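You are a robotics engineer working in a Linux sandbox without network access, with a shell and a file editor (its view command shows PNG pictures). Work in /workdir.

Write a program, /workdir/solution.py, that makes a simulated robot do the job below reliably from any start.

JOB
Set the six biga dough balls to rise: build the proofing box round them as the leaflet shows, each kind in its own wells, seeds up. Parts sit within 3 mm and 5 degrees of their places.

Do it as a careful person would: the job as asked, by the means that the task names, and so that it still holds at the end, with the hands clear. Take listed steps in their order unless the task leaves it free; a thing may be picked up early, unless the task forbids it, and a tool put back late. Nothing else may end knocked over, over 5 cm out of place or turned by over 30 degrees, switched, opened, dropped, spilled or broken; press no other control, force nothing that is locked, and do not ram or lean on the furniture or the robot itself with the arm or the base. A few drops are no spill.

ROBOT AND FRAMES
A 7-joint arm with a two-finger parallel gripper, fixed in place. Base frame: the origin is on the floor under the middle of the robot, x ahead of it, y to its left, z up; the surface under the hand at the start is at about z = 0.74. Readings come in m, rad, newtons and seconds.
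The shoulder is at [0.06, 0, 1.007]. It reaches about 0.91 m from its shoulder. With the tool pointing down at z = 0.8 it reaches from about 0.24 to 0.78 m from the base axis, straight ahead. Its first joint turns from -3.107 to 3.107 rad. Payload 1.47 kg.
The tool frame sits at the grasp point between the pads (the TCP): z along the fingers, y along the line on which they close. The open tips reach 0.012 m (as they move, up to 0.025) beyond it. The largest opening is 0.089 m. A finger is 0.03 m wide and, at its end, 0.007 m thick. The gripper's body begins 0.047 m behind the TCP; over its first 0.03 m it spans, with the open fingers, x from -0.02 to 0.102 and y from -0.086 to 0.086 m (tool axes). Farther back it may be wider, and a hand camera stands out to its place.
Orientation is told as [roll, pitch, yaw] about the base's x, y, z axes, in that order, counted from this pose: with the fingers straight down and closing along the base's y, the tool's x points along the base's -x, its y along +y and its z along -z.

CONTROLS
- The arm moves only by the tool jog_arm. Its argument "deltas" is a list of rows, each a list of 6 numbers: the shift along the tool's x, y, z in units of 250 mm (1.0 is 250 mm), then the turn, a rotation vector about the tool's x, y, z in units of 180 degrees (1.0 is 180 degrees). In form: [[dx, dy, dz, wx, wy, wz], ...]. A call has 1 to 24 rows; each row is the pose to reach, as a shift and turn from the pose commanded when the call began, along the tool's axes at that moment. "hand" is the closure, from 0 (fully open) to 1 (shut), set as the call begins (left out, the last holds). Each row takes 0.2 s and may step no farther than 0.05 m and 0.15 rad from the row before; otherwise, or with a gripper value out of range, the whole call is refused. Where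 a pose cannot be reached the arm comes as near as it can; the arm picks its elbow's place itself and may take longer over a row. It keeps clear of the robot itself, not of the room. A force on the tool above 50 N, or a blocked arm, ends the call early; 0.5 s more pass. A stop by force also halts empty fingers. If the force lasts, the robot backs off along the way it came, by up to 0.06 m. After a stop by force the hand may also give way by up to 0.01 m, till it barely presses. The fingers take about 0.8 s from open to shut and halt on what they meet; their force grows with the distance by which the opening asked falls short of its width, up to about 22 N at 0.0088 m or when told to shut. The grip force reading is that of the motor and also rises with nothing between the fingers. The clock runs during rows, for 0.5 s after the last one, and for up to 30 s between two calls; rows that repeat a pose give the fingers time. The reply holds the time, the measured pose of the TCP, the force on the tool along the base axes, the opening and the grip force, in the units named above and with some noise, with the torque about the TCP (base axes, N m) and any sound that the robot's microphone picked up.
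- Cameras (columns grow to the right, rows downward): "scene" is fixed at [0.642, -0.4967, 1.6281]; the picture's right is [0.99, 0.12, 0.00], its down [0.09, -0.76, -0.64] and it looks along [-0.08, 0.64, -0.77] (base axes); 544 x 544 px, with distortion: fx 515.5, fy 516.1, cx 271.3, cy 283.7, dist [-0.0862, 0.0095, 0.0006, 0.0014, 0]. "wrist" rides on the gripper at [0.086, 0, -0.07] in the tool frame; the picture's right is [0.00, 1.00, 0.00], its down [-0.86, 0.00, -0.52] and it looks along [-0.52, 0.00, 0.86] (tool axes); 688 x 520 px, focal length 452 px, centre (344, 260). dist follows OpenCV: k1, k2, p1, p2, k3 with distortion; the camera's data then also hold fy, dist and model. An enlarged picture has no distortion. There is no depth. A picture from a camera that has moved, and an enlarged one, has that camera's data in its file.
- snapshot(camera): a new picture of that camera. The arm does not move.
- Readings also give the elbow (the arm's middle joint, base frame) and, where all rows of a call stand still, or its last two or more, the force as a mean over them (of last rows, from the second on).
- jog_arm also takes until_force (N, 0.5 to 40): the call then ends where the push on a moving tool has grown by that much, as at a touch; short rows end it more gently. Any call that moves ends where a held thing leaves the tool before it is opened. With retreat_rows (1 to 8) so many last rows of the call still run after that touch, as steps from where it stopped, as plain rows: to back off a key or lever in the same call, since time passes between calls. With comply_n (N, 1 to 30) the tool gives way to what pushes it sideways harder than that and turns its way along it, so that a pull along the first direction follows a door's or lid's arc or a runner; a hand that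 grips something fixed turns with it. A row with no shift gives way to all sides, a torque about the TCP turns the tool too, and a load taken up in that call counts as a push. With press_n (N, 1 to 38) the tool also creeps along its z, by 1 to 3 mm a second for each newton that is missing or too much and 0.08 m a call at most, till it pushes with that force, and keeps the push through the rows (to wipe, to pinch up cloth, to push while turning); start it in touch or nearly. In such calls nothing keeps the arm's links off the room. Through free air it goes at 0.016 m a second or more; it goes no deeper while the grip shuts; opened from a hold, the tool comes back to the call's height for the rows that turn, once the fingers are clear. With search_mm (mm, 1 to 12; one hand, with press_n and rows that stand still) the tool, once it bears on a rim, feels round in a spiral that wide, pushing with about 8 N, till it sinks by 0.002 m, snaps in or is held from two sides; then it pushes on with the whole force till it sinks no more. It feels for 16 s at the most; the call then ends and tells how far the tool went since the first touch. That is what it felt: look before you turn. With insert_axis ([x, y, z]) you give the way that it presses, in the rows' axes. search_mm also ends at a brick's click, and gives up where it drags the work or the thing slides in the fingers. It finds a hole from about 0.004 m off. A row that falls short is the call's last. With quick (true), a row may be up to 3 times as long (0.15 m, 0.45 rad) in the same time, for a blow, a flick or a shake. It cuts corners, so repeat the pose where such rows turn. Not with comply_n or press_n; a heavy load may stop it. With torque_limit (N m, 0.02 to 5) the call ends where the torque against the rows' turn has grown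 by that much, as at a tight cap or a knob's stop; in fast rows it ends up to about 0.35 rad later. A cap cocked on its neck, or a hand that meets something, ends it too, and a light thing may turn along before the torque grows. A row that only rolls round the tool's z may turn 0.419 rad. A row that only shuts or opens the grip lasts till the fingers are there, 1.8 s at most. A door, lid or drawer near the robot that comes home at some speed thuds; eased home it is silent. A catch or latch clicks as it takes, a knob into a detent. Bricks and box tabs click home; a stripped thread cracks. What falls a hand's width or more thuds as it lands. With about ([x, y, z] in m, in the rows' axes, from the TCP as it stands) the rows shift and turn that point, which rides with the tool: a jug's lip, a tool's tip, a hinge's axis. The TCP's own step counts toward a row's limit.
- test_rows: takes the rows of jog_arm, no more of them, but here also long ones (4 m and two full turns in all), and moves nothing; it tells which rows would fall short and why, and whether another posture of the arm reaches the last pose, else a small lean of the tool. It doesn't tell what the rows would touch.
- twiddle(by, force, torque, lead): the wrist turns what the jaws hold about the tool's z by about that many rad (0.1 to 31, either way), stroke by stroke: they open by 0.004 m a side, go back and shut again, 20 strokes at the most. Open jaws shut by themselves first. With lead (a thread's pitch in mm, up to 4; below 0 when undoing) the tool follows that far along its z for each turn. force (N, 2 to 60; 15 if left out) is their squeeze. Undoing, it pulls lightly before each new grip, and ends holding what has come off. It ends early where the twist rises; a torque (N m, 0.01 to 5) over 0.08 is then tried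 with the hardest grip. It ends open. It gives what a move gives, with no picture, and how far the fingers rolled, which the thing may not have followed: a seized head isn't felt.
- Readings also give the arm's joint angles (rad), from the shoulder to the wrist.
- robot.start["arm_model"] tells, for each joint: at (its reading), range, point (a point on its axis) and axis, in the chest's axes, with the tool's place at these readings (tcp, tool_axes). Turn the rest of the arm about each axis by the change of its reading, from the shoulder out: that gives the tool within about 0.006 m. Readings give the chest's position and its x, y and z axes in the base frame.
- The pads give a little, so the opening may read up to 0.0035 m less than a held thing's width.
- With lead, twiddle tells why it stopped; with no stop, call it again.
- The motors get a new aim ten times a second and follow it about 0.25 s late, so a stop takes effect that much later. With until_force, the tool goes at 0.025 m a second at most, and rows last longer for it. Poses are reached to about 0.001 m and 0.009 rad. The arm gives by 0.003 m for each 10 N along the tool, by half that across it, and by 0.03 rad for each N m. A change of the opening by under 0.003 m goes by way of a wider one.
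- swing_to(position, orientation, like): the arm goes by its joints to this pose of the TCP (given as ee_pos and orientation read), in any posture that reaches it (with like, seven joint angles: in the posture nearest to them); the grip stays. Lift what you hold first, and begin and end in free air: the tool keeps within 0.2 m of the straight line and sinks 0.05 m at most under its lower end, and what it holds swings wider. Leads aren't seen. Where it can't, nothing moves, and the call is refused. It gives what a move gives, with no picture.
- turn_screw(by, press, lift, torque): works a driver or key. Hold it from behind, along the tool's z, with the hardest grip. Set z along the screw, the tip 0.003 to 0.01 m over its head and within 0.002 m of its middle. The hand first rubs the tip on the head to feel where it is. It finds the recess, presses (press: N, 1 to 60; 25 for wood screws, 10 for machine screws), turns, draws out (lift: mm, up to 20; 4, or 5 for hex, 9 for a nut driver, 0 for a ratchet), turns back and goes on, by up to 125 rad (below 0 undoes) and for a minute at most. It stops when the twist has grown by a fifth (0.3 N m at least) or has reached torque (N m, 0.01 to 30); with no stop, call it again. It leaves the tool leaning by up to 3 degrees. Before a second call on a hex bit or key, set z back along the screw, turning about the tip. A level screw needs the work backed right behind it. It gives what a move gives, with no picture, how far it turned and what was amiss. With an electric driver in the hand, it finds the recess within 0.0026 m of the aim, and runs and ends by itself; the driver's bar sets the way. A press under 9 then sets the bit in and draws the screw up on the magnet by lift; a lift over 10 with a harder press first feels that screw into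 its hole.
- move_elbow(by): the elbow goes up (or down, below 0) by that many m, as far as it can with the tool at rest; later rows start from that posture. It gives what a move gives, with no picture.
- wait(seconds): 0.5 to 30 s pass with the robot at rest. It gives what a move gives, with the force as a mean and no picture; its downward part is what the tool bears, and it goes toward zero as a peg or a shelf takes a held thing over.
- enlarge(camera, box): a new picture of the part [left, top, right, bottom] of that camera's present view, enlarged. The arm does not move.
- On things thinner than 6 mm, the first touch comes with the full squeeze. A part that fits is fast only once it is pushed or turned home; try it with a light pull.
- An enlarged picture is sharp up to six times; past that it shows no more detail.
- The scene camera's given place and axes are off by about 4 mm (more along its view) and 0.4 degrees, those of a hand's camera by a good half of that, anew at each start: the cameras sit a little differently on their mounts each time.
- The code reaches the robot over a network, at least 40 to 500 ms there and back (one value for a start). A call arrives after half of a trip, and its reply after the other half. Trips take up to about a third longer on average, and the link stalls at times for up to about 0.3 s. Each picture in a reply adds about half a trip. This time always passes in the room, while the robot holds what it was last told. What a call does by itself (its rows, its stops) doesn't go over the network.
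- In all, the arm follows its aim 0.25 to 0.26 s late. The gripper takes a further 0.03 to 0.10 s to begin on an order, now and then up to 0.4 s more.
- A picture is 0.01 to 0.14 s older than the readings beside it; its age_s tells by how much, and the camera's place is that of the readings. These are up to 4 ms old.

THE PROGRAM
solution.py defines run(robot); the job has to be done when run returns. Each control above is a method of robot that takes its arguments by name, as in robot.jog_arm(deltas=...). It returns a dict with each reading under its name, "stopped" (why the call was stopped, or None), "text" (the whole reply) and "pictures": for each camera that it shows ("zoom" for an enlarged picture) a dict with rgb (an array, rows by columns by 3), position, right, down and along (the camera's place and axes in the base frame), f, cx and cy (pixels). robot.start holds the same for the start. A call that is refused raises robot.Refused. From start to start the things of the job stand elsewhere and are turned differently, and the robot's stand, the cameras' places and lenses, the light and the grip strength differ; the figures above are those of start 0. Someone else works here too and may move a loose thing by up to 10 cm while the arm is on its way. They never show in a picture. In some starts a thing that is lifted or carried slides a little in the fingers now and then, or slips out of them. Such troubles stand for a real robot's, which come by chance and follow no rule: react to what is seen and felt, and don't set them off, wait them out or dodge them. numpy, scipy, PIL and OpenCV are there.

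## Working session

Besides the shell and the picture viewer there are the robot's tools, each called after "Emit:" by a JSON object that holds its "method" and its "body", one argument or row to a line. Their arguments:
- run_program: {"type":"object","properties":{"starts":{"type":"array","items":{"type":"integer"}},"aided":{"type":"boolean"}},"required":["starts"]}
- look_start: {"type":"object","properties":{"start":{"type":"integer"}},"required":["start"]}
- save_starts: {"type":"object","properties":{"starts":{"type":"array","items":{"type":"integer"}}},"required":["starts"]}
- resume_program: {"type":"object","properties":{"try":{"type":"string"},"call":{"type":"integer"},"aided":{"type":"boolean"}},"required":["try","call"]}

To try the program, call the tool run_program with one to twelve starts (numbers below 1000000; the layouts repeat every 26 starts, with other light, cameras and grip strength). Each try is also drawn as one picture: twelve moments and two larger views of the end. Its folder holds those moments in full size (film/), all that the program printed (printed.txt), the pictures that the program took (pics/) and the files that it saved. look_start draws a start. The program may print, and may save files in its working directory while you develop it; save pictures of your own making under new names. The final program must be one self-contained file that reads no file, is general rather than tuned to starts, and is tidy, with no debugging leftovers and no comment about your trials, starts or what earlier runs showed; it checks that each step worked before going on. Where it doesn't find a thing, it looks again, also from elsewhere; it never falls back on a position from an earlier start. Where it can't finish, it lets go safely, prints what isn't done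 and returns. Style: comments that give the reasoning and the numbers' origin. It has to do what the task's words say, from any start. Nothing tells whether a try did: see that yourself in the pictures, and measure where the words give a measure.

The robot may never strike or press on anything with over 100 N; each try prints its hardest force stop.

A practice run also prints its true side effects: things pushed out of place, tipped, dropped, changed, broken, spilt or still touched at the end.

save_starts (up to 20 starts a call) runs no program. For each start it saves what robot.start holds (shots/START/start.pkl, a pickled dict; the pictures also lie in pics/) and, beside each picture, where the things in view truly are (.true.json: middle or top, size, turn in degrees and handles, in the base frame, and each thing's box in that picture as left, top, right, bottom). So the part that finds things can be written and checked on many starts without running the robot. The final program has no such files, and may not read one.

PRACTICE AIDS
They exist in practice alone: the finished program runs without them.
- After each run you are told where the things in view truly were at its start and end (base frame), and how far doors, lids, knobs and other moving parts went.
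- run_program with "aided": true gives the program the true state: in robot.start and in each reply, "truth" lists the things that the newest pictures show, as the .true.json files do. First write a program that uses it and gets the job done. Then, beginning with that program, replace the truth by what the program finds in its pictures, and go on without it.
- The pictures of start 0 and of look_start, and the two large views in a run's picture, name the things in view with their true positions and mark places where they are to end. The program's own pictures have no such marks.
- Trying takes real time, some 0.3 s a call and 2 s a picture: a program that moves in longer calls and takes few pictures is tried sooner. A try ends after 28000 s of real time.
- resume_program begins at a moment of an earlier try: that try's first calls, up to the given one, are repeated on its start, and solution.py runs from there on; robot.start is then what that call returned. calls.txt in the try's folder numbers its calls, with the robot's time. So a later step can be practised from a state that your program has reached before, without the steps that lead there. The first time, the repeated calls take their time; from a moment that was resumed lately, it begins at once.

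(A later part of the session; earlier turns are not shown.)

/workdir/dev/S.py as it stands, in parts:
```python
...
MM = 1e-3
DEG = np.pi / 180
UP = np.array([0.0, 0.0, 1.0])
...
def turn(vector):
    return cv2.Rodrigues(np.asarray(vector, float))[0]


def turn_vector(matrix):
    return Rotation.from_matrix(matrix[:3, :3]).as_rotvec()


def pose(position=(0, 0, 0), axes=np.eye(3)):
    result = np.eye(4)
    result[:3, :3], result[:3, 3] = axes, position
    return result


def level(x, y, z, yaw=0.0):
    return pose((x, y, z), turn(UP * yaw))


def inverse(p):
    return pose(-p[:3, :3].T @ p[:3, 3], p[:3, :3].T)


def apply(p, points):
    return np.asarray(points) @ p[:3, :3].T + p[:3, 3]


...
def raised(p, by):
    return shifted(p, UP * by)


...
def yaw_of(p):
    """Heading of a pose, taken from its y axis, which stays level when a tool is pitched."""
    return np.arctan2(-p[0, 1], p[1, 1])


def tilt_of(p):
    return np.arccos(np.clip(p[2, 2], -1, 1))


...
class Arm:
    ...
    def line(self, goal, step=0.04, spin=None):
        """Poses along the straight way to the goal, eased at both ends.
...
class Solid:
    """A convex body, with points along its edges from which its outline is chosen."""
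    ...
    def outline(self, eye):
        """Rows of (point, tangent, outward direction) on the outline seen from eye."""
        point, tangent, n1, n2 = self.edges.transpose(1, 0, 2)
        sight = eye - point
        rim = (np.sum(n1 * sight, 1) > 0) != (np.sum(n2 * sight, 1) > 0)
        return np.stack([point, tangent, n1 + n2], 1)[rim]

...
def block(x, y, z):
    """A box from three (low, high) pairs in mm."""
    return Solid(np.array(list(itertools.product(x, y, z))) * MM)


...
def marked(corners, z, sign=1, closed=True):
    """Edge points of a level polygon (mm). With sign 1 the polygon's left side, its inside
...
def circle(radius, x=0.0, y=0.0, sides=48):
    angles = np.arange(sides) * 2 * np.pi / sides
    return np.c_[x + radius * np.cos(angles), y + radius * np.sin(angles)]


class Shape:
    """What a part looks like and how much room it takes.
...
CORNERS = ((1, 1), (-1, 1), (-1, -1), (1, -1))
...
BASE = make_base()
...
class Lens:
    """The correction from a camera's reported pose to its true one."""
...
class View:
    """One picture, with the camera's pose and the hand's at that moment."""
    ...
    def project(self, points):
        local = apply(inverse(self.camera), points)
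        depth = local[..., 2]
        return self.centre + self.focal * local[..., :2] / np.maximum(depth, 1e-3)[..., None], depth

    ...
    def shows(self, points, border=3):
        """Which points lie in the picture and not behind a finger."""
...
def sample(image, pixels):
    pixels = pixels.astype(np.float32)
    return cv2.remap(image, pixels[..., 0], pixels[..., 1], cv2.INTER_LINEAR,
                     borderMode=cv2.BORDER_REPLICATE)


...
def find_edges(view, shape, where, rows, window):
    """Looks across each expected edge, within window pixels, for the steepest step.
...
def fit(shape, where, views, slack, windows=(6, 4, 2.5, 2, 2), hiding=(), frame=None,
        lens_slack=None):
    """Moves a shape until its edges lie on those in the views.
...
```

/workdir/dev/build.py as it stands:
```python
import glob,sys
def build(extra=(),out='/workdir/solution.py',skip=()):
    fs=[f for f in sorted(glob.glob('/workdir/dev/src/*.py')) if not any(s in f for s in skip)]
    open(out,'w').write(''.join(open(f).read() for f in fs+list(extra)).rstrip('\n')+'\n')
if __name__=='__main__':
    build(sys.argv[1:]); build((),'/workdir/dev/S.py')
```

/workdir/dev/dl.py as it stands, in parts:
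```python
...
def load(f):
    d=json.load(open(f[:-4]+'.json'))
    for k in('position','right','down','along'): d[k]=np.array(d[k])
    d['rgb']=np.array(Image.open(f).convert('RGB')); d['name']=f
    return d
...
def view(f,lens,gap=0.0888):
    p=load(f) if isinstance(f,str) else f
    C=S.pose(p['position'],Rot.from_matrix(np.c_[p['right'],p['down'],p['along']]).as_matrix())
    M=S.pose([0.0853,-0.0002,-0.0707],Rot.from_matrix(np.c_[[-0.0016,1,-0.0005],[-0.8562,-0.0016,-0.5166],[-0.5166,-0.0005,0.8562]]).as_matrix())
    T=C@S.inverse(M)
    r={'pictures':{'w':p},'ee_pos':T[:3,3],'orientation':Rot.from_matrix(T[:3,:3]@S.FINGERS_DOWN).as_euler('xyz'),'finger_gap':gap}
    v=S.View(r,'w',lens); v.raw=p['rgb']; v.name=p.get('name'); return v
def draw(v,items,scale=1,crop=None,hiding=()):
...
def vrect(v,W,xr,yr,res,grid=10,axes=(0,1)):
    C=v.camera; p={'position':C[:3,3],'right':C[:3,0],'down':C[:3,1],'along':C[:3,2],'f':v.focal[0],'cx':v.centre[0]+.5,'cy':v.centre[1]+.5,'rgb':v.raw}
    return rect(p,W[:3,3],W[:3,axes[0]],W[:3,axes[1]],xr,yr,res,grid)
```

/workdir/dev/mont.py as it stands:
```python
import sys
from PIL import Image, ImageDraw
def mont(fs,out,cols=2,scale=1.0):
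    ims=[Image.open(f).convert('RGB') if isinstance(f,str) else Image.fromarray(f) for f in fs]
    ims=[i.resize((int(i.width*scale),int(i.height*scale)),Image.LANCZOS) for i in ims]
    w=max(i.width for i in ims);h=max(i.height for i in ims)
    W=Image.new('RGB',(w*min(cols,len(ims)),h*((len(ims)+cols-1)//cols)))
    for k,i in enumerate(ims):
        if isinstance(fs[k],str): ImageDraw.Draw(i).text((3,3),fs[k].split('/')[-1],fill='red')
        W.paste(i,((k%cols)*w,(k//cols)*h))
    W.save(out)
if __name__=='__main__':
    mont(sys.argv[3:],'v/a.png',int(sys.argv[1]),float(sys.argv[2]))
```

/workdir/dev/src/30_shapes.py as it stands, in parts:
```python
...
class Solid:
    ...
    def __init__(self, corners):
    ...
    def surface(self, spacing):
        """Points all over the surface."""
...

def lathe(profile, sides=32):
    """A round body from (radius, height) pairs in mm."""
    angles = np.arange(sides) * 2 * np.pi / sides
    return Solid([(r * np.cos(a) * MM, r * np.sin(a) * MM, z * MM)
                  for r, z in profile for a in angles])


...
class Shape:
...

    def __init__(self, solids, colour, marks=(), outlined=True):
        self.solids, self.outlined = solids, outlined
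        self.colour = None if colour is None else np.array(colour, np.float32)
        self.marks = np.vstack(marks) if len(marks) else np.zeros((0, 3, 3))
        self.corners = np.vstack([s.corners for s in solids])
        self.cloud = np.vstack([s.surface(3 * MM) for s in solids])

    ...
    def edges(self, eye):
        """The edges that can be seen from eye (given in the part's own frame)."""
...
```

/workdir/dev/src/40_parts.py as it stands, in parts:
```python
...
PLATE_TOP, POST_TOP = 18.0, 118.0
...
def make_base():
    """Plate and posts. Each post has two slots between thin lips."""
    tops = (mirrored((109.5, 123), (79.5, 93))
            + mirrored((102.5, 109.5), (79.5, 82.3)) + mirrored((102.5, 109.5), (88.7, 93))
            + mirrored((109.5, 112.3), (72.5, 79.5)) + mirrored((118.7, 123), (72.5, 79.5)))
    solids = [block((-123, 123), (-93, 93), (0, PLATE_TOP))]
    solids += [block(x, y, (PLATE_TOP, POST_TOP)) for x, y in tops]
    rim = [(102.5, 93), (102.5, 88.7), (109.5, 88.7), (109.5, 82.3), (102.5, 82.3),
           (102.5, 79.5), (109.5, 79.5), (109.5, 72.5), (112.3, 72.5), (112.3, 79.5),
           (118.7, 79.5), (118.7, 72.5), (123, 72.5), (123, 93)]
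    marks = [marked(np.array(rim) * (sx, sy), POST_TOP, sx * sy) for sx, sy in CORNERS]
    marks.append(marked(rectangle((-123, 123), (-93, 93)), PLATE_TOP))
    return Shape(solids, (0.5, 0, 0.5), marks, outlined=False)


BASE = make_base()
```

View /workdir/v/a.png

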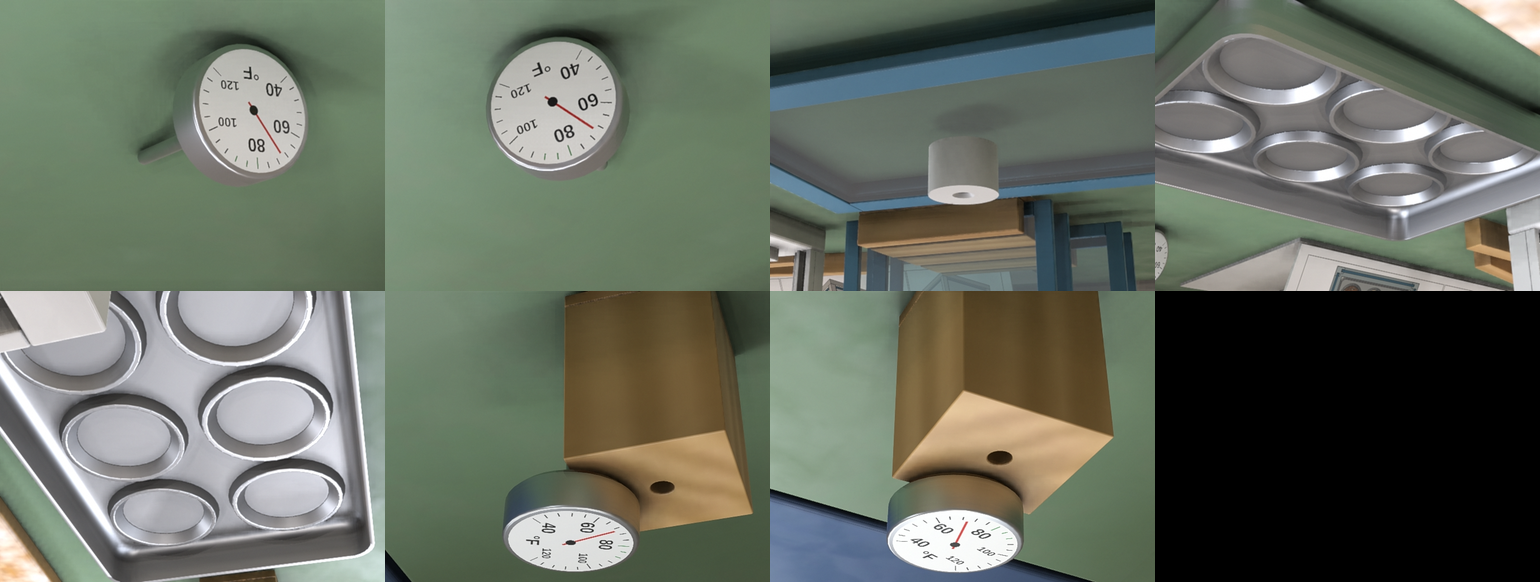

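```bash
cd /workdir && cat > dev/t6.py <<'E'
from dl import *; from S import *
st,out,tr=pickle.load(open('runs/009_start22/data.pkl','rb'))
b=[t for t in tr if t['name']=='proofing box base'][0]
L=Lens()
def VV(tag):
    o=[]
    for t,d in out:
        if t==tag:
            c='zoom' if 'zoom' in tag else 'wrist'
            v=View(d,c,L); v.raw=d['pictures'][c]['rgb']; o.append(v)
    return o
g=fit(BASE,level(*b['centre'][:2],.74,b['yaw']*DEG),VV('base'),[.01,.01,.01,0,0,.05],windows=(10,8,6,4,3,2,2,2),lens_slack=[.003]*3+[.006]*3)
print(g.where[:3,3],g.support)
L0=Lens(); L0.fix,W=pickle.load(open('dev/cal0.pkl','rb'))
V=lambda n:view('runs/005_start0/pics/%s.png'%n,L0)
def rr(x,y,r):
    return np.vstack([np.c_[sx*(x-r)+r*np.cos(a),sy*(y-r)+r*np.sin(a)] for k,(sx,sy) in enumerate(CORNERS) for a in [np.linspace(k*np.pi/2,(k+1)*np.pi/2,6)]])
dummy=[block((0,1),(0,1),(-50,-49))]
def scan(vs,W,outline,ds,zs):
    # colour variance across views and gradient agreement at (offset, height)
    G=np.zeros((len(zs),len(ds),3)); 
    for i,z in enumerate(zs):
        for j,d in enumerate(ds):
            acc=[]
            for v in vs:
                a=apply(W,np.c_[outline(d-.3),np.full(len(outline(d)),z)]*MM); c=apply(W,np.c_[outline(d+.3),np.full(len(outline(d)),z)]*MM)
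                ok=v.shows(a)
                if ok.sum()<3: continue
                acc.append((sample(v.rgb,v.project(a[ok])[0][None])-sample(v.rgb,v.project(c[ok])[0][None]))[0])
            G[i,j]=np.vstack(acc).mean(0)
    return G
def show(G,ds,zs,k=12):
    m=G.mean(2); im=np.clip(128+m/np.abs(m).max()*127,0,255).astype(np.uint8)
    im=cv2.resize(im[::-1],None,fx=k,fy=k,interpolation=cv2.INTER_CUBIC)
    I=Image.fromarray(im).convert('RGB'); d=ImageDraw.Draw(I)
    for j,x in enumerate(ds):
        if abs(x-round(x))<1e-6 and round(x)%2==0: d.text((j*k+k/2-4,0),str(int(round(x))),fill='yellow'); d.line([j*k+k/2,10,j*k+k/2,16],fill='yellow')
    for i,z in enumerate(zs[::-1]):
        if abs(z-round(z))<1e-6 and round(z)%2==0: d.text((0,i*k),str(int(round(z))),fill='yellow')
    return np.array(I)
if __name__=='__main__':
    vs=[V(n+'_wrist') for n in('065','070','083','089')]; P=level(.6825,.154,.74,-42*DEG)
    wells=[(x,y) for x in(-65,0,65) for y in(-33.5,33.5)]
    sh=Shape(dummy,(.33,.33,.33),[marked(rr(102,72,12),24),marked(rr(100,70,10),24,-1)],outlined=False)
    f=fit(sh,P,vs,[.003,.003,0,0,0,.02]); P=f.where; print(P[:3,3],yaw_of(P)/DEG,f.support)
    ims=[]
    ds=np.arange(18,34,.5); zs=np.arange(-2,14,.5)
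    ims.append(show(scan(vs,P,lambda r:np.vstack([circle(r,x,y) for x,y in wells]),ds,zs),ds,zs))
    ds=np.arange(-10,6,.5); zs=np.arange(14,30,.5)
    ims.append(show(scan(vs,P,lambda d:np.array([(x,s*(72+d)) for x in range(-80,81,4) for s in(1,-1)]),ds,zs),ds,zs))
    ims.append(show(scan(vs,P,lambda d:np.array([(s*(102+d),x) for x in range(-56,57,4) for s in(1,-1)]),ds,zs),ds,zs))
    ims.append(vrect(vs[0],raised(P,.024),(50,110),(20,80),.15,10))
    v=VV('panzoom')[0]; P2=fit(sh,level(0.546,-0.303,.74,-89*DEG),VV('pan')+VV('survey')[:1],[.003,.003,0,0,0,.02]).where
    print(apply(inverse(P2),v.eye))
    ims.append(draw(v,[(Shape(dummy,None,[marked(rr(102,72,12),24),marked(rr(102,72,12),0)],outlined=False),P2)]))
    ims.append(draw(VV('panzoom')[1],[(Shape(dummy,None,[marked(rr(102,72,12),24)]+[marked(circle(r,x,y),z) for x,y in wells for r,z in((22,2),(28,9))],outlined=False),P2)]))
    mont(ims,'v/a.png',3,.8)
E
python3 dev/t6.py
```

```text
[ 0.47433881 -0.02673893  0.74043981] 0.9543629061701351
[0.68324707 0.15271132 0.74      ] -42.3541443833455 0.48597081930415265
[ 0.18550422 -0.23559415  0.15034021]
```

View /workdir/v/a.png

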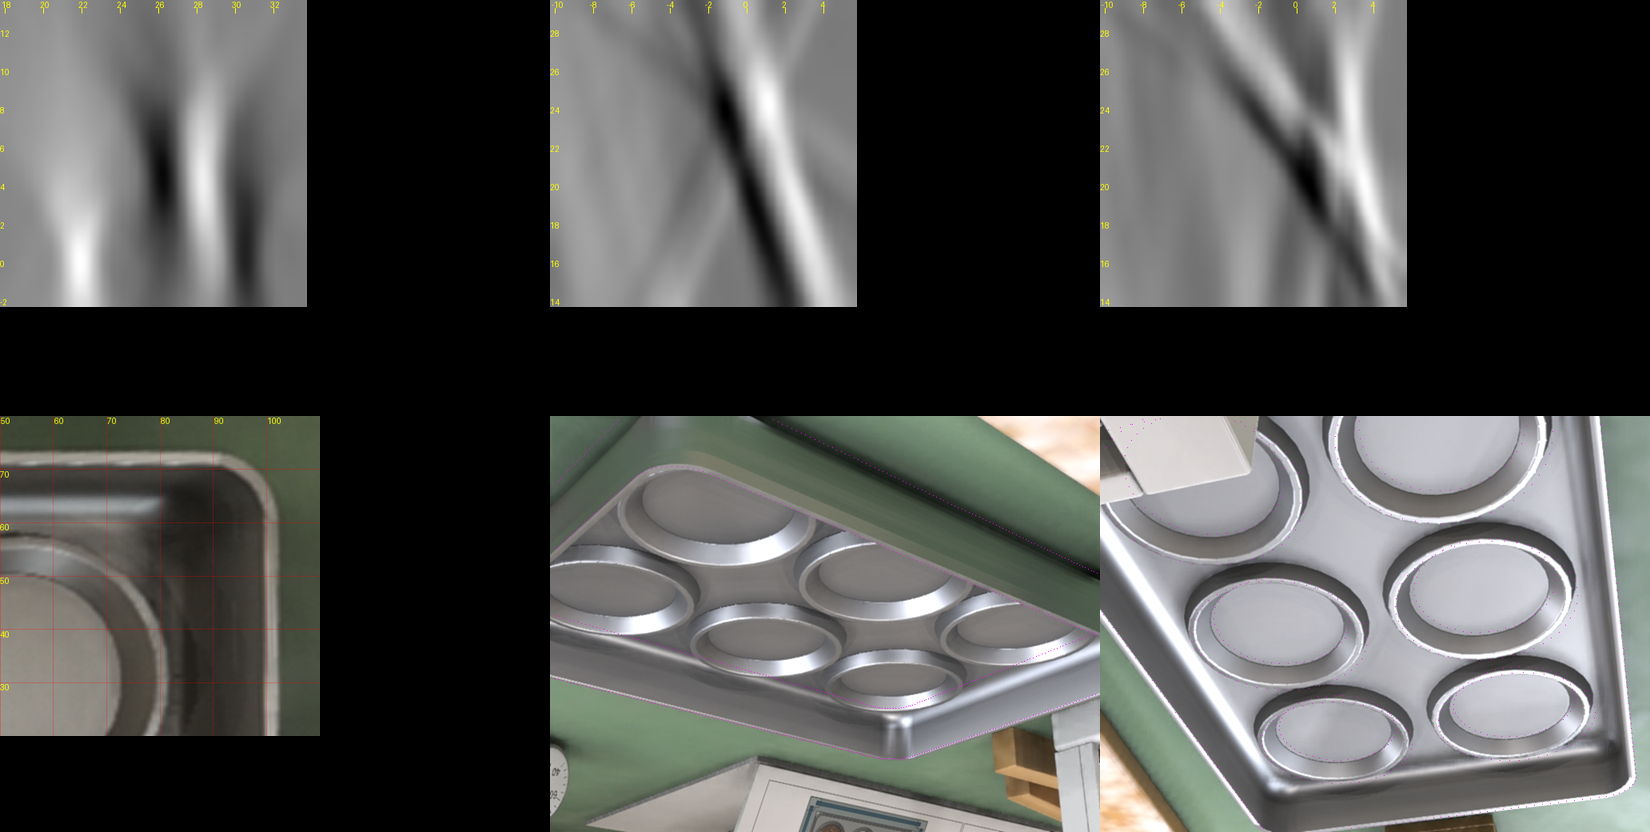

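```bash
cd /workdir && cat > dev/t7.py <<'E'
from t6 import *
from scipy.optimize import least_squares
def pfit(make,p0,vs,W,col,wins=(5,3,2,2,1.5),prior=.02,dof=(0,1,5)):
    p=np.r_[p0,np.zeros(len(dof))]; n=len(p0)
    def WW(p):
        s=np.zeros(6); s[list(dof)]=p[n:]; return W@pose(s[:3]*MM,turn(s[3:]*.01))
    sh=Shape(dummy,col,outlined=False)
    for w in wins:
        rows=make(p[:n]); M=[]
        for v in vs:
            ok=np.flatnonzero(v.shows(apply(WW(p),rows[:,0])))
            if len(ok)==0: continue
            px,nm,s=find_edges(v,sh,WW(p),rows[ok],w*(2 if v.focal[0]>600 else 1)); g=s>4
            M.append((v,ok[g],px[g],nm[g]))
        def res(q):
            r=apply(WW(q),make(q[:n])[:,0])
            return np.r_[np.concatenate([np.sum(nm*(px-v.project(r[ok])[0]),1) for v,ok,px,nm in M]),(q[:n]-p0)*prior]
        s=least_squares(res,p,loss='cauchy',f_scale=.5); p=s.x
    return p.round(2),np.median(np.abs(s.fun)).round(2),WW(p)
def circ(r,x,y,z,s,n=60):
    a=np.arange(n)*2*np.pi/n; o=np.c_[np.cos(a),np.sin(a),0*a]
    return np.stack([(o*r+(x,y,z))*MM,np.c_[-o[:,1],o[:,0],0*a],s*o],1)
def rct(x,y,z,s,m=14,n=40):
    t=np.linspace(-1,1,n)[:,None]; R=[]
    for g in(1,-1):
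        R.append(np.stack([(t*(x-m,0,0)+(0,g*y,z))*MM,0*t+(1,0,0),0*t+(0,g*s,0)],1))
        R.append(np.stack([(t*(0,y-m,0)+(g*x,0,z))*MM,0*t+(0,1,0),0*t+(g*s,0,0)],1))
    return np.vstack(R)
if __name__=='__main__':
  for vs,P in ((VV('pan')+VV('panzoom')+VV('survey')[:2],level(0.546,-0.303,.7404,-89*DEG)),([V(n+'_wrist') for n in('065','070','083','089')],level(.6825,.154,.74,-42*DEG))):
    g=(.33,.33,.33)
    ws=lambda p:[(x,y) for x in(-p[0],0,p[0]) for y in(-p[1],p[1])]
    o=pfit(lambda p:np.vstack([circ(p[2],x,y,p[3],1) for x,y in ws(p)]),[64,33,28.5,7],vs,P,g); print('ring outer',o[:2]); P=o[2]
    print('ring inner',pfit(lambda p:np.vstack([circ(p[2],x,y,p[3],-1) for x,y in ws(p)]),[64,33,26.5,7],vs,P,g,wins=(2,2,1.5))[:2])
    print('floor',pfit(lambda p:np.vstack([circ(p[2],x,y,p[3],1) for x,y in ws(p)]),[64,33,22,2],vs,P,g,wins=(2,2,1.5))[:2])
    print('rim outer',pfit(lambda p:rct(*p,1),[102,72,24],vs,P,g,wins=(3,2,2,1.5))[:2])
    print('rim inner',pfit(lambda p:rct(*p,-1),[100,70,24],vs,P,g,wins=(3,2,2,1.5))[:2])
  for vs,D in ((VV('lid')+VV('lidzoom')+VV('survey')[1:],level(0.382,0.286,.7404,-91*DEG)),([V(n+'_wrist') for n in('028','034','041')],level(.1645,.449,.74,-44*DEG))):
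    o=pfit(lambda p:rct(*p,-1),[103,73,14],vs,D,(-1,0,1)); print('lid inner',o[:2]); D=o[2]
    print('lid outer',pfit(lambda p:rct(*p,1),[123,93,14],vs,D,(-1,0,1))[:2])
    print('knob',pfit(lambda p:circ(p[0],0,0,p[1],1),[17,37],vs,D,g)[:2])
  ims=[vrect(VV('lidzoom')[0],level(0.382,0.286,.7404,-91*DEG)@level(0,-.093,0),(-60,60),(-10,50),0.15,5,(0,2))]
  ims+=[load('runs/005_start0/pics/%s_zoom.png'%n)['rgb'] for n in('035','042','049','054','059')]
  mont(ims,'v/a.png',3,.7)
E
python3 dev/t7.py
```

```text
[ 0.47433881 -0.02673893  0.74043981] 0.9543629061701351
ring outer (array([ 6.429e+01,  3.300e+01,  2.789e+01,  8.220e+00, -4.900e-01,
        5.500e-01, -6.000e-02]), np.float64(0.52))
ring inner (array([ 6.424e+01,  3.304e+01,  2.580e+01,  8.270e+00, -2.000e-01,
       -2.000e-02, -3.000e-02]), np.float64(0.46))
floor (array([ 6.443e+01,  3.315e+01,  2.153e+01,  3.080e+00,  3.400e-01,
       -3.400e-01, -3.000e-02]), np.float64(0.38))
rim outer (array([1.0361e+02, 7.2840e+01, 2.3470e+01, 5.3000e-01, 1.5000e-01,
       6.0000e-02]), np.float64(0.35))
rim inner (array([ 1.0045e+02,  7.0730e+01,  2.3600e+01,  1.7000e-01, -2.0000e-02,
        0.0000e+00]), np.float64(0.31))
ring outer (array([ 6.430e+01,  3.305e+01,  2.793e+01,  8.570e+00,  1.000e-02,
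       -4.000e-01, -5.100e-01]), np.float64(0.34))
ring inner (array([ 6.443e+01,  3.303e+01,  2.587e+01,  8.380e+00,  1.400e-01,
       -7.000e-02, -3.000e-02]), np.float64(0.33))
floor (array([ 6.429e+01,  3.309e+01,  2.160e+01,  3.960e+00, -0.000e+00,
       -6.000e-02, -1.000e-01]), np.float64(0.31))
rim outer (array([ 1.0336e+02,  7.3070e+01,  2.4410e+01, -9.0000e-02,  9.0000e-02,
        4.0000e-02]), np.float64(0.26))
rim inner (array([101.41,  71.08,  23.42,   0.16,  -0.18,  -0.  ]), np.float64(0.32))
lid inner (array([ 1.0308e+02,  7.2950e+01,  1.3450e+01, -4.0000e-01,  2.6000e-01,
       -8.0000e-02]), np.float64(0.17))
lid outer (array([1.2321e+02, 9.3640e+01, 1.3830e+01, 4.0000e-02, 4.2000e-01,
       3.0000e-02]), np.float64(0.25))
knob (array([ 27.52,  39.35,  -2.89, -10.42, -91.22]), np.float64(0.44))
lid inner (array([103.51,  73.33,  13.47,   0.23,   0.4 ,   0.4 ]), np.float64(0.18))
lid outer (array([ 1.2349e+02,  9.3240e+01,  1.3680e+01, -7.0000e-02,  4.0000e-02,
        6.0000e-02]), np.float64(0.21))
knob (array([  18.49,   37.17,   17.75, -258.58, -146.96]), np.float64(0.26))
```

View /workdir/v/a.png

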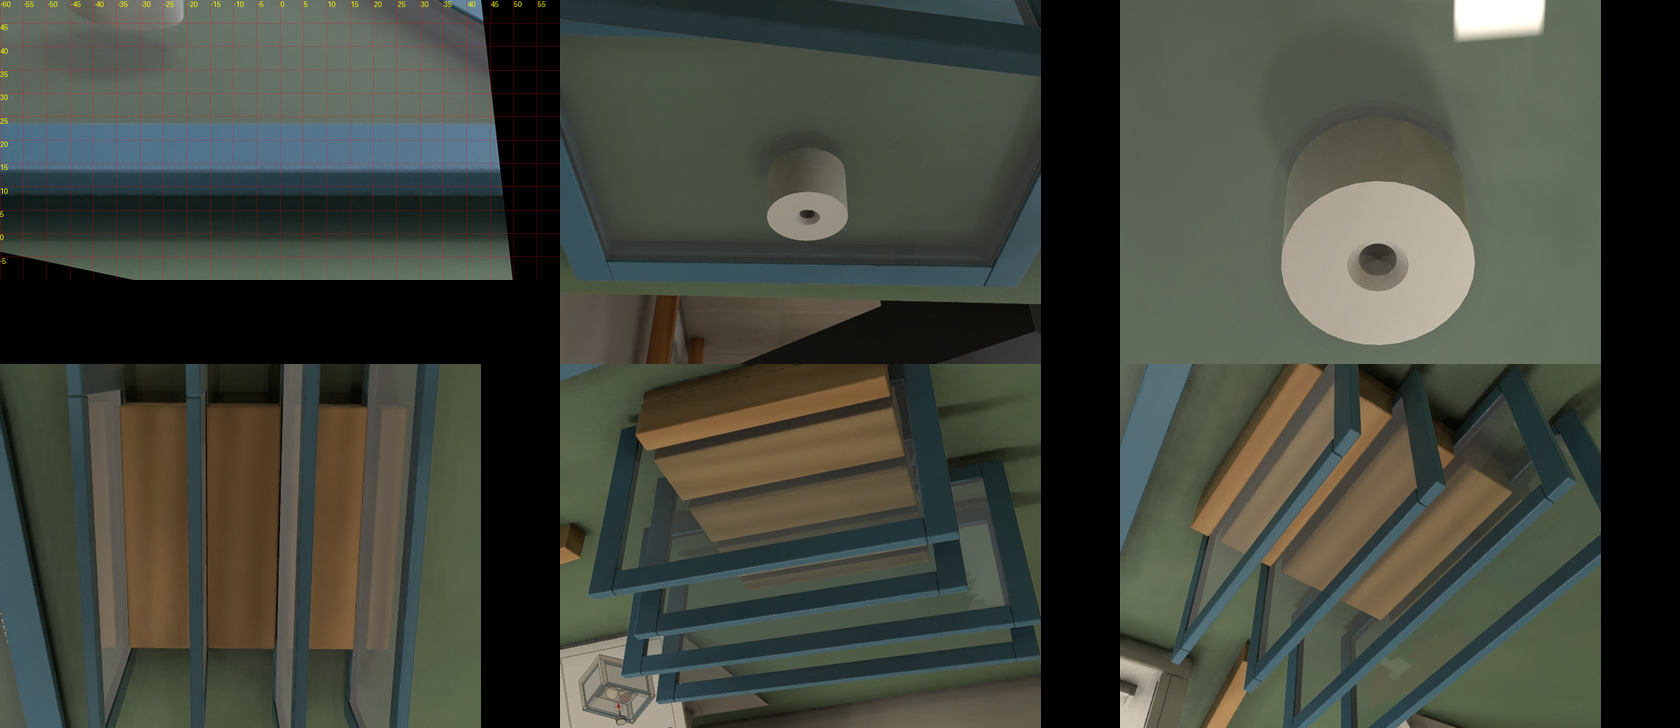

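```bash
cd /workdir && df -h . | tail -1 && du -sh runs && cat runs/009_start22/calls.txt | head -30 && cat > dev/t8.py <<'E'
from t6 import *
# leaflet geometry from survey / base views
W=level(.805,-.001,.74,-90*DEG)
def slab(y0,y1,z1): return Solid(np.array([(x,y+d,z) for x in(-210,210) for y,z in((y0,0),(y1,z1)) for d in(0,3)])*MM)
sh=Shape([slab(-96,38,265)],None)
vs=VV('survey')+VV('panzoom')[:1]+VV('pan')[:1]
mont([draw(v,[(sh,W)]) for v in vs],'v/a.png',3,.75)
E
python3 dev/t8.py
```

```text
/dev/vda        252G  1.7G   80G   3% /
208M	runs
1 3.9 s swing_to
2 4.8 s jog_arm
3 4.9 s snapshot
4 6.5 s swing_to
5 7.5 s jog_arm
6 7.6 s snapshot
7 9.8 s swing_to
8 11.5 s jog_arm
9 11.6 s snapshot
10 13.8 s swing_to
11 15.5 s jog_arm
12 15.5 s snapshot
13 18.9 s swing_to
14 20.0 s jog_arm
15 20.1 s snapshot
16 22.6 s swing_to
17 23.6 s jog_arm
18 23.6 s snapshot
19 25.4 s swing_to
20 26.4 s jog_arm
21 26.5 s snapshot
22 28.3 s swing_to
23 29.2 s jog_arm
24 29.3 s snapshot
25 31.8 s swing_to
26 32.8 s jog_arm
27 32.9 s snapshot
28 33.9 s jog_arm
29 34.0 s snapshot
30 35.0 s jog_arm
[ 0.47433881 -0.02673893  0.74043981] 0.9543629061701351
```

View /workdir/v/a.png

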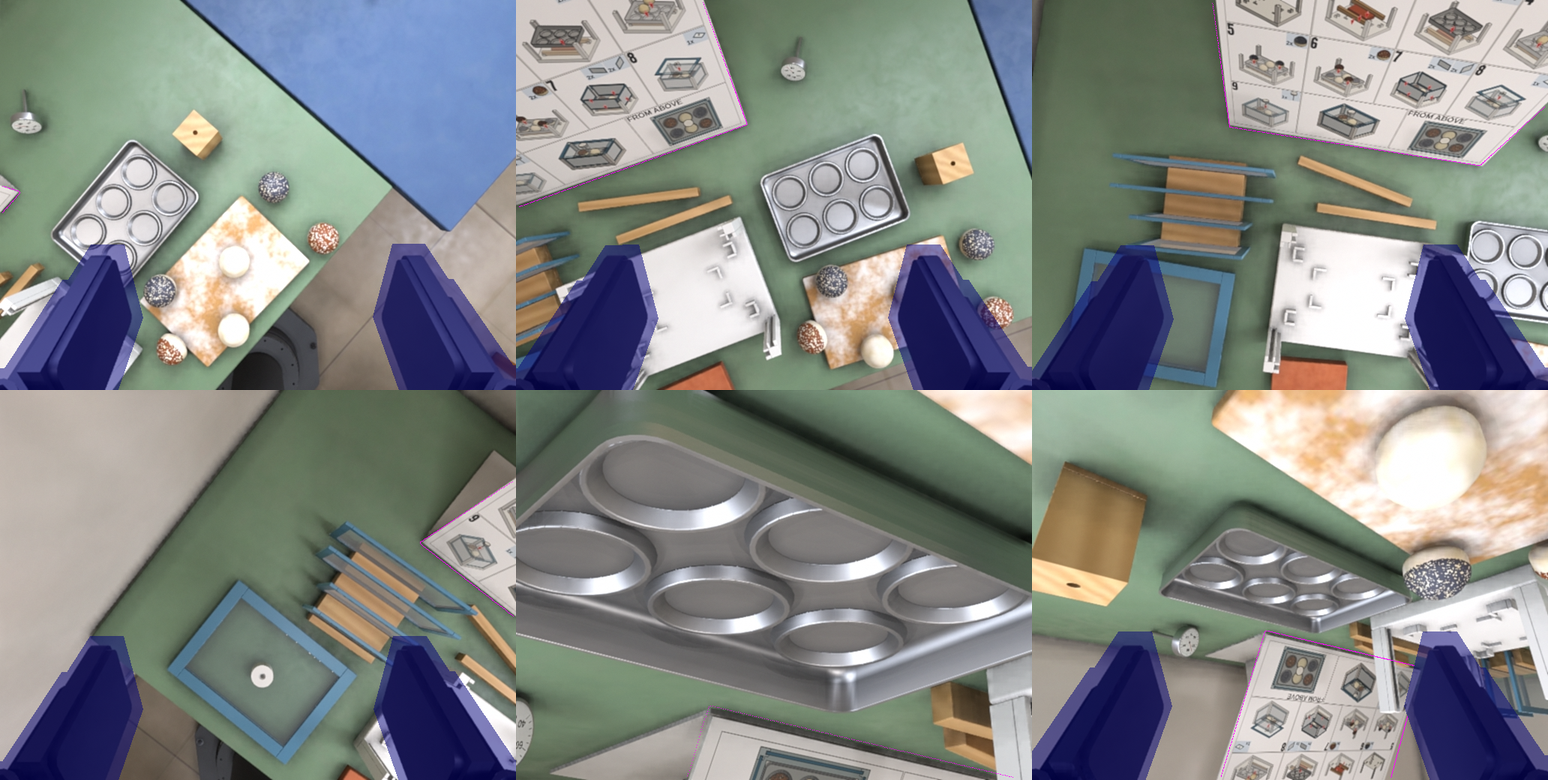

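```bash
cd /workdir && python3 - <<'E'
import re
s=open('dev/src/30_shapes.py').read()
s=s.replace('''    def __init__(self, solids, colour, marks=(), outlined=True):
        self.solids, self.outlined = solids, outlined
''','''    def __init__(self, solids, colour, marks=(), outlined=True, spacing=3):
        self.solids, self.outlined = solids, outlined
''').replace("s.surface(3 * MM)","s.surface(spacing * MM)")
open('dev/src/30_shapes.py','w').write(s)
s=open('dev/src/40_parts.py').read()
s=s.replace('''    solids += [block(x, y, (PLATE_TOP, POST_TOP)) for x, y in tops]
''','''    solids += [block(x, y, (PLATE_TOP, POST_TOP)) for x, y in tops]
''').replace("BASE = make_base()\n","")
s=s.rstrip('\n')+'''


def make_pan():
    """A floor, a thin wall, and a ring round each well. The metal mirrors the room, so only
    the flat tops of wall and rings, which are always bright, are used as edges."""
    solids = [block((-101, 101), (-71, 71), (0, 3))]
    for s in (1, -1):
        solids += [block((-100, 100), (s * 71, s * 73), (0, 23.7)),
                   block((s * 101, s * 103), (-70, 70), (0, 23.7))]
    marks = []
    for out, sign in ((2.1, 1), (-0.1, -1)):
        for s in (1, -1):
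            marks += [marked(s * np.array([(88, 71 + out), (-88, 71 + out)]), 23.7, sign, False),
                      marked(s * np.array([(101 + out, -58), (101 + out, 58)]), 23.7, sign, False)]
    for x, y in itertools.product((-WELL_X, 0, WELL_X), (-WELL_Y, WELL_Y)):
        solids.append(lathe([(28, 3), (28, 8.4)], 12, x, y))
        marks += [marked(circle(27.9, x, y), 8.4), marked(circle(25.9, x, y), 8.4, -1)]
    return Shape(solids, GREY, marks, outlined=False)


def make_pane(length):
    """The blue frame; the glass in it can hardly be seen."""
    x, y = length / 2, (-2.5, 2.5)
    return Shape([block((-x, x), y, (0, 11)), block((-x, x), y, (87, 98)),
                  block((-x, 11 - x), y, (0, 98)), block((x - 11, x), y, (0, 98))], BLUE)


def make_lid():
    """The blue frame and the knob. A lip 9 mm deep under the frame drops into the box."""
    bars = [block((-123, 123), (s * 73, s * 93), (9, 13.7)) for s in (1, -1)]
    bars += [block((s * 103, s * 123), (-93, 93), (9, 13.7)) for s in (1, -1)]
    return Shape(bars, BLUE, bulk=[block((-109, 109), (-79, 79), (0, 13)),
                                   lathe([(17.2, 13), (17.2, KNOB_TOP)])])


WELL_X, WELL_Y, WELL_FLOOR, KNOB_TOP = 64.2, 33.0, 3.0, 37.0
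GREY, BLUE = (0.33, 0.33, 0.33), (-1, 0, 1)
BASE, PAN, LID = make_base(), make_pan(), make_lid()
LONG_PANE, SHORT_PANE = make_pane(217), make_pane(157)
TILE = Shape([block((-60, 60), (-27, 27), (0, 17))], (1, -1, 0))
RAIL = Shape([block((-96, 96), (-7, 7), (0, 20))], (1, 0, -1))
BALL = Shape([lathe([(16.5, 0), (21.5, 4), (23.8, 9), (24.2, 14), (23.3, 20), (20.3, 27),
                     (15, 32.3), (8, 35.4), (1, 36.2)])], None)
THERMOMETER = Shape([lathe([(2.5, 0), (2.5, 58)], 12), lathe([(21, 58), (21, 71)])], None,
                    [marked(circle(19), 71.5)])
BLOCK = Shape([block((-24, 24), (-24, 24), (0, 65))], (1, -1, 0))
BOARD = Shape([block((-120, 120), (-77.5, 77.5), (0, 12))], (1, -1, 0))
LEAFLET = Shape([Solid(np.array([(x, y, z) for x in (-210, 210)
                                 for y, z in ((-96, 0), (38, 265), (96, 0))]) * MM)],
                (1, -1, 1), spacing=8)

'''
open('dev/src/40_parts.py','w').write(s)
s=open('dev/src/30_shapes.py').read()
s=s.replace('''def lathe(profile, sides=32):''','''def lathe(profile, sides=32, x=0.0, y=0.0):''').replace('''    angles = np.arange(sides) * 2 * np.pi / sides
    return Solid([(r * np.cos(a) * MM, r * np.sin(a) * MM, z * MM)
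                  for r, z in profile for a in angles])''','''    return Solid(np.array([(*p, z) for r, z in profile for p in circle(r, x, y, sides)]) * MM)''')
s=s.replace("outlined=True, spacing=3):","outlined=True, bulk=(), spacing=3):").replace('''        self.corners = np.vstack([s.corners for s in solids])
        self.cloud = np.vstack([s.surface(spacing * MM) for s in solids])''','''        self.cloud = np.vstack([s.surface(spacing * MM) for s in [*solids, *bulk]])
        self.box = np.array([self.cloud.min(0), self.cloud.max(0)])
        self.corners = np.array(list(itertools.product(*self.box.T)))''')
open('dev/src/30_shapes.py','w').write(s)
E
python3 dev/build.py && cat > dev/t9.py <<'E'
from t6 import *
import time
ims=[]
def go(sh,W,vs,slack,win=(8,6,4,3,2,2),sc=1,nd=1):
    t=time.time(); f=fit(sh,W,vs,slack,windows=win); d=inverse(W)@f.where
    print((d[:3,3]*1e3).round(1),(turn_vector(d)/DEG).round(2),round(f.support,2),f.count,round(time.time()-t,2))
    for v in vs[:nd]: ims.append(draw(v,[(sh,f.where)],sc,crop=20))
    return f.where
fl=[.01,.01,.003,0,0,.1]
go(BALL,level(0.398,-0.493,.74),VV('ballzoom')+VV('ball')+VV('survey')[:1],fl[:5]+[0],win=(20,12,8,5,3,3))
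go(PAN,level(0.546,-0.303,.74,-89*DEG),VV('pan')+VV('survey')[:2],fl)
go(LID,level(0.382,0.286,.74,-91*DEG),VV('survey')[2:],fl,sc=2)
go(LONG_PANE,level(.307,.624,.748,-50*DEG),[V(n+'_wrist') for n in('058','048','053')],[.01,.01,.003,.02,.02,.1],sc=2)
go(SHORT_PANE,level(.245,.573,.748,-50*DEG),[V(n+'_wrist') for n in('053','048','058')],[.01,.01,.003,.02,.02,.1],sc=2)
best=None
for a in np.arange(0,360,15)*DEG:
    R=turn(UP*a)@turn((0,72*DEG,0)); W=pose(np.array([.785,-.325,.753])-R[:,2]*.036,R)
    f=fit(THERMOMETER,W,VV('thermo')+VV('survey')[:2],[.005,.005,.002,.1,.1,.2],windows=(8,6,4,3,2,2))
    if best is None or f.support>best.support: best=f
print(best.support,best.where.round(4),tilt_of(best.where)/DEG)
go(THERMOMETER,best.where,VV('thermozoom'),[.005,.005,.002,.1,.1,.2],nd=2,sc=1)
mont(ims,'v/a.png',4,.7)
E
python3 dev/t9.py
```

```text
[ 0.47433881 -0.02673893  0.74043981] 0.9543629061701351
[ 1.5  0.4 -0.1] [0. 0. 0.] 0.58 340 0.1
[-0.1  0.7  0.1] [0.   0.   0.04] 0.86 2426 0.3
[-0.6  0.3  0.2] [ 0.    0.   -0.08] 0.88 931 0.15
[ 0.2 -0.1 -0.5] [-0.88  0.02 -0.36] 0.53 1213 0.2
[ 0.7  3.1 -0.7] [ 0.99 -0.05 -0.31] 0.47 1963 0.26
0.7167167167167167 [[-0.2187 -0.5754 -0.7881  0.8132]
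 [ 0.1981 -0.817   0.5415 -0.3457]
 [-0.9555 -0.0377  0.2926  0.7423]
 [ 0.      0.      0.      1.    ]] 72.98429288618502
[ 2.1 -1.7  0.8] [-1.27 -1.82 -5.18] 0.53 458 0.08
```

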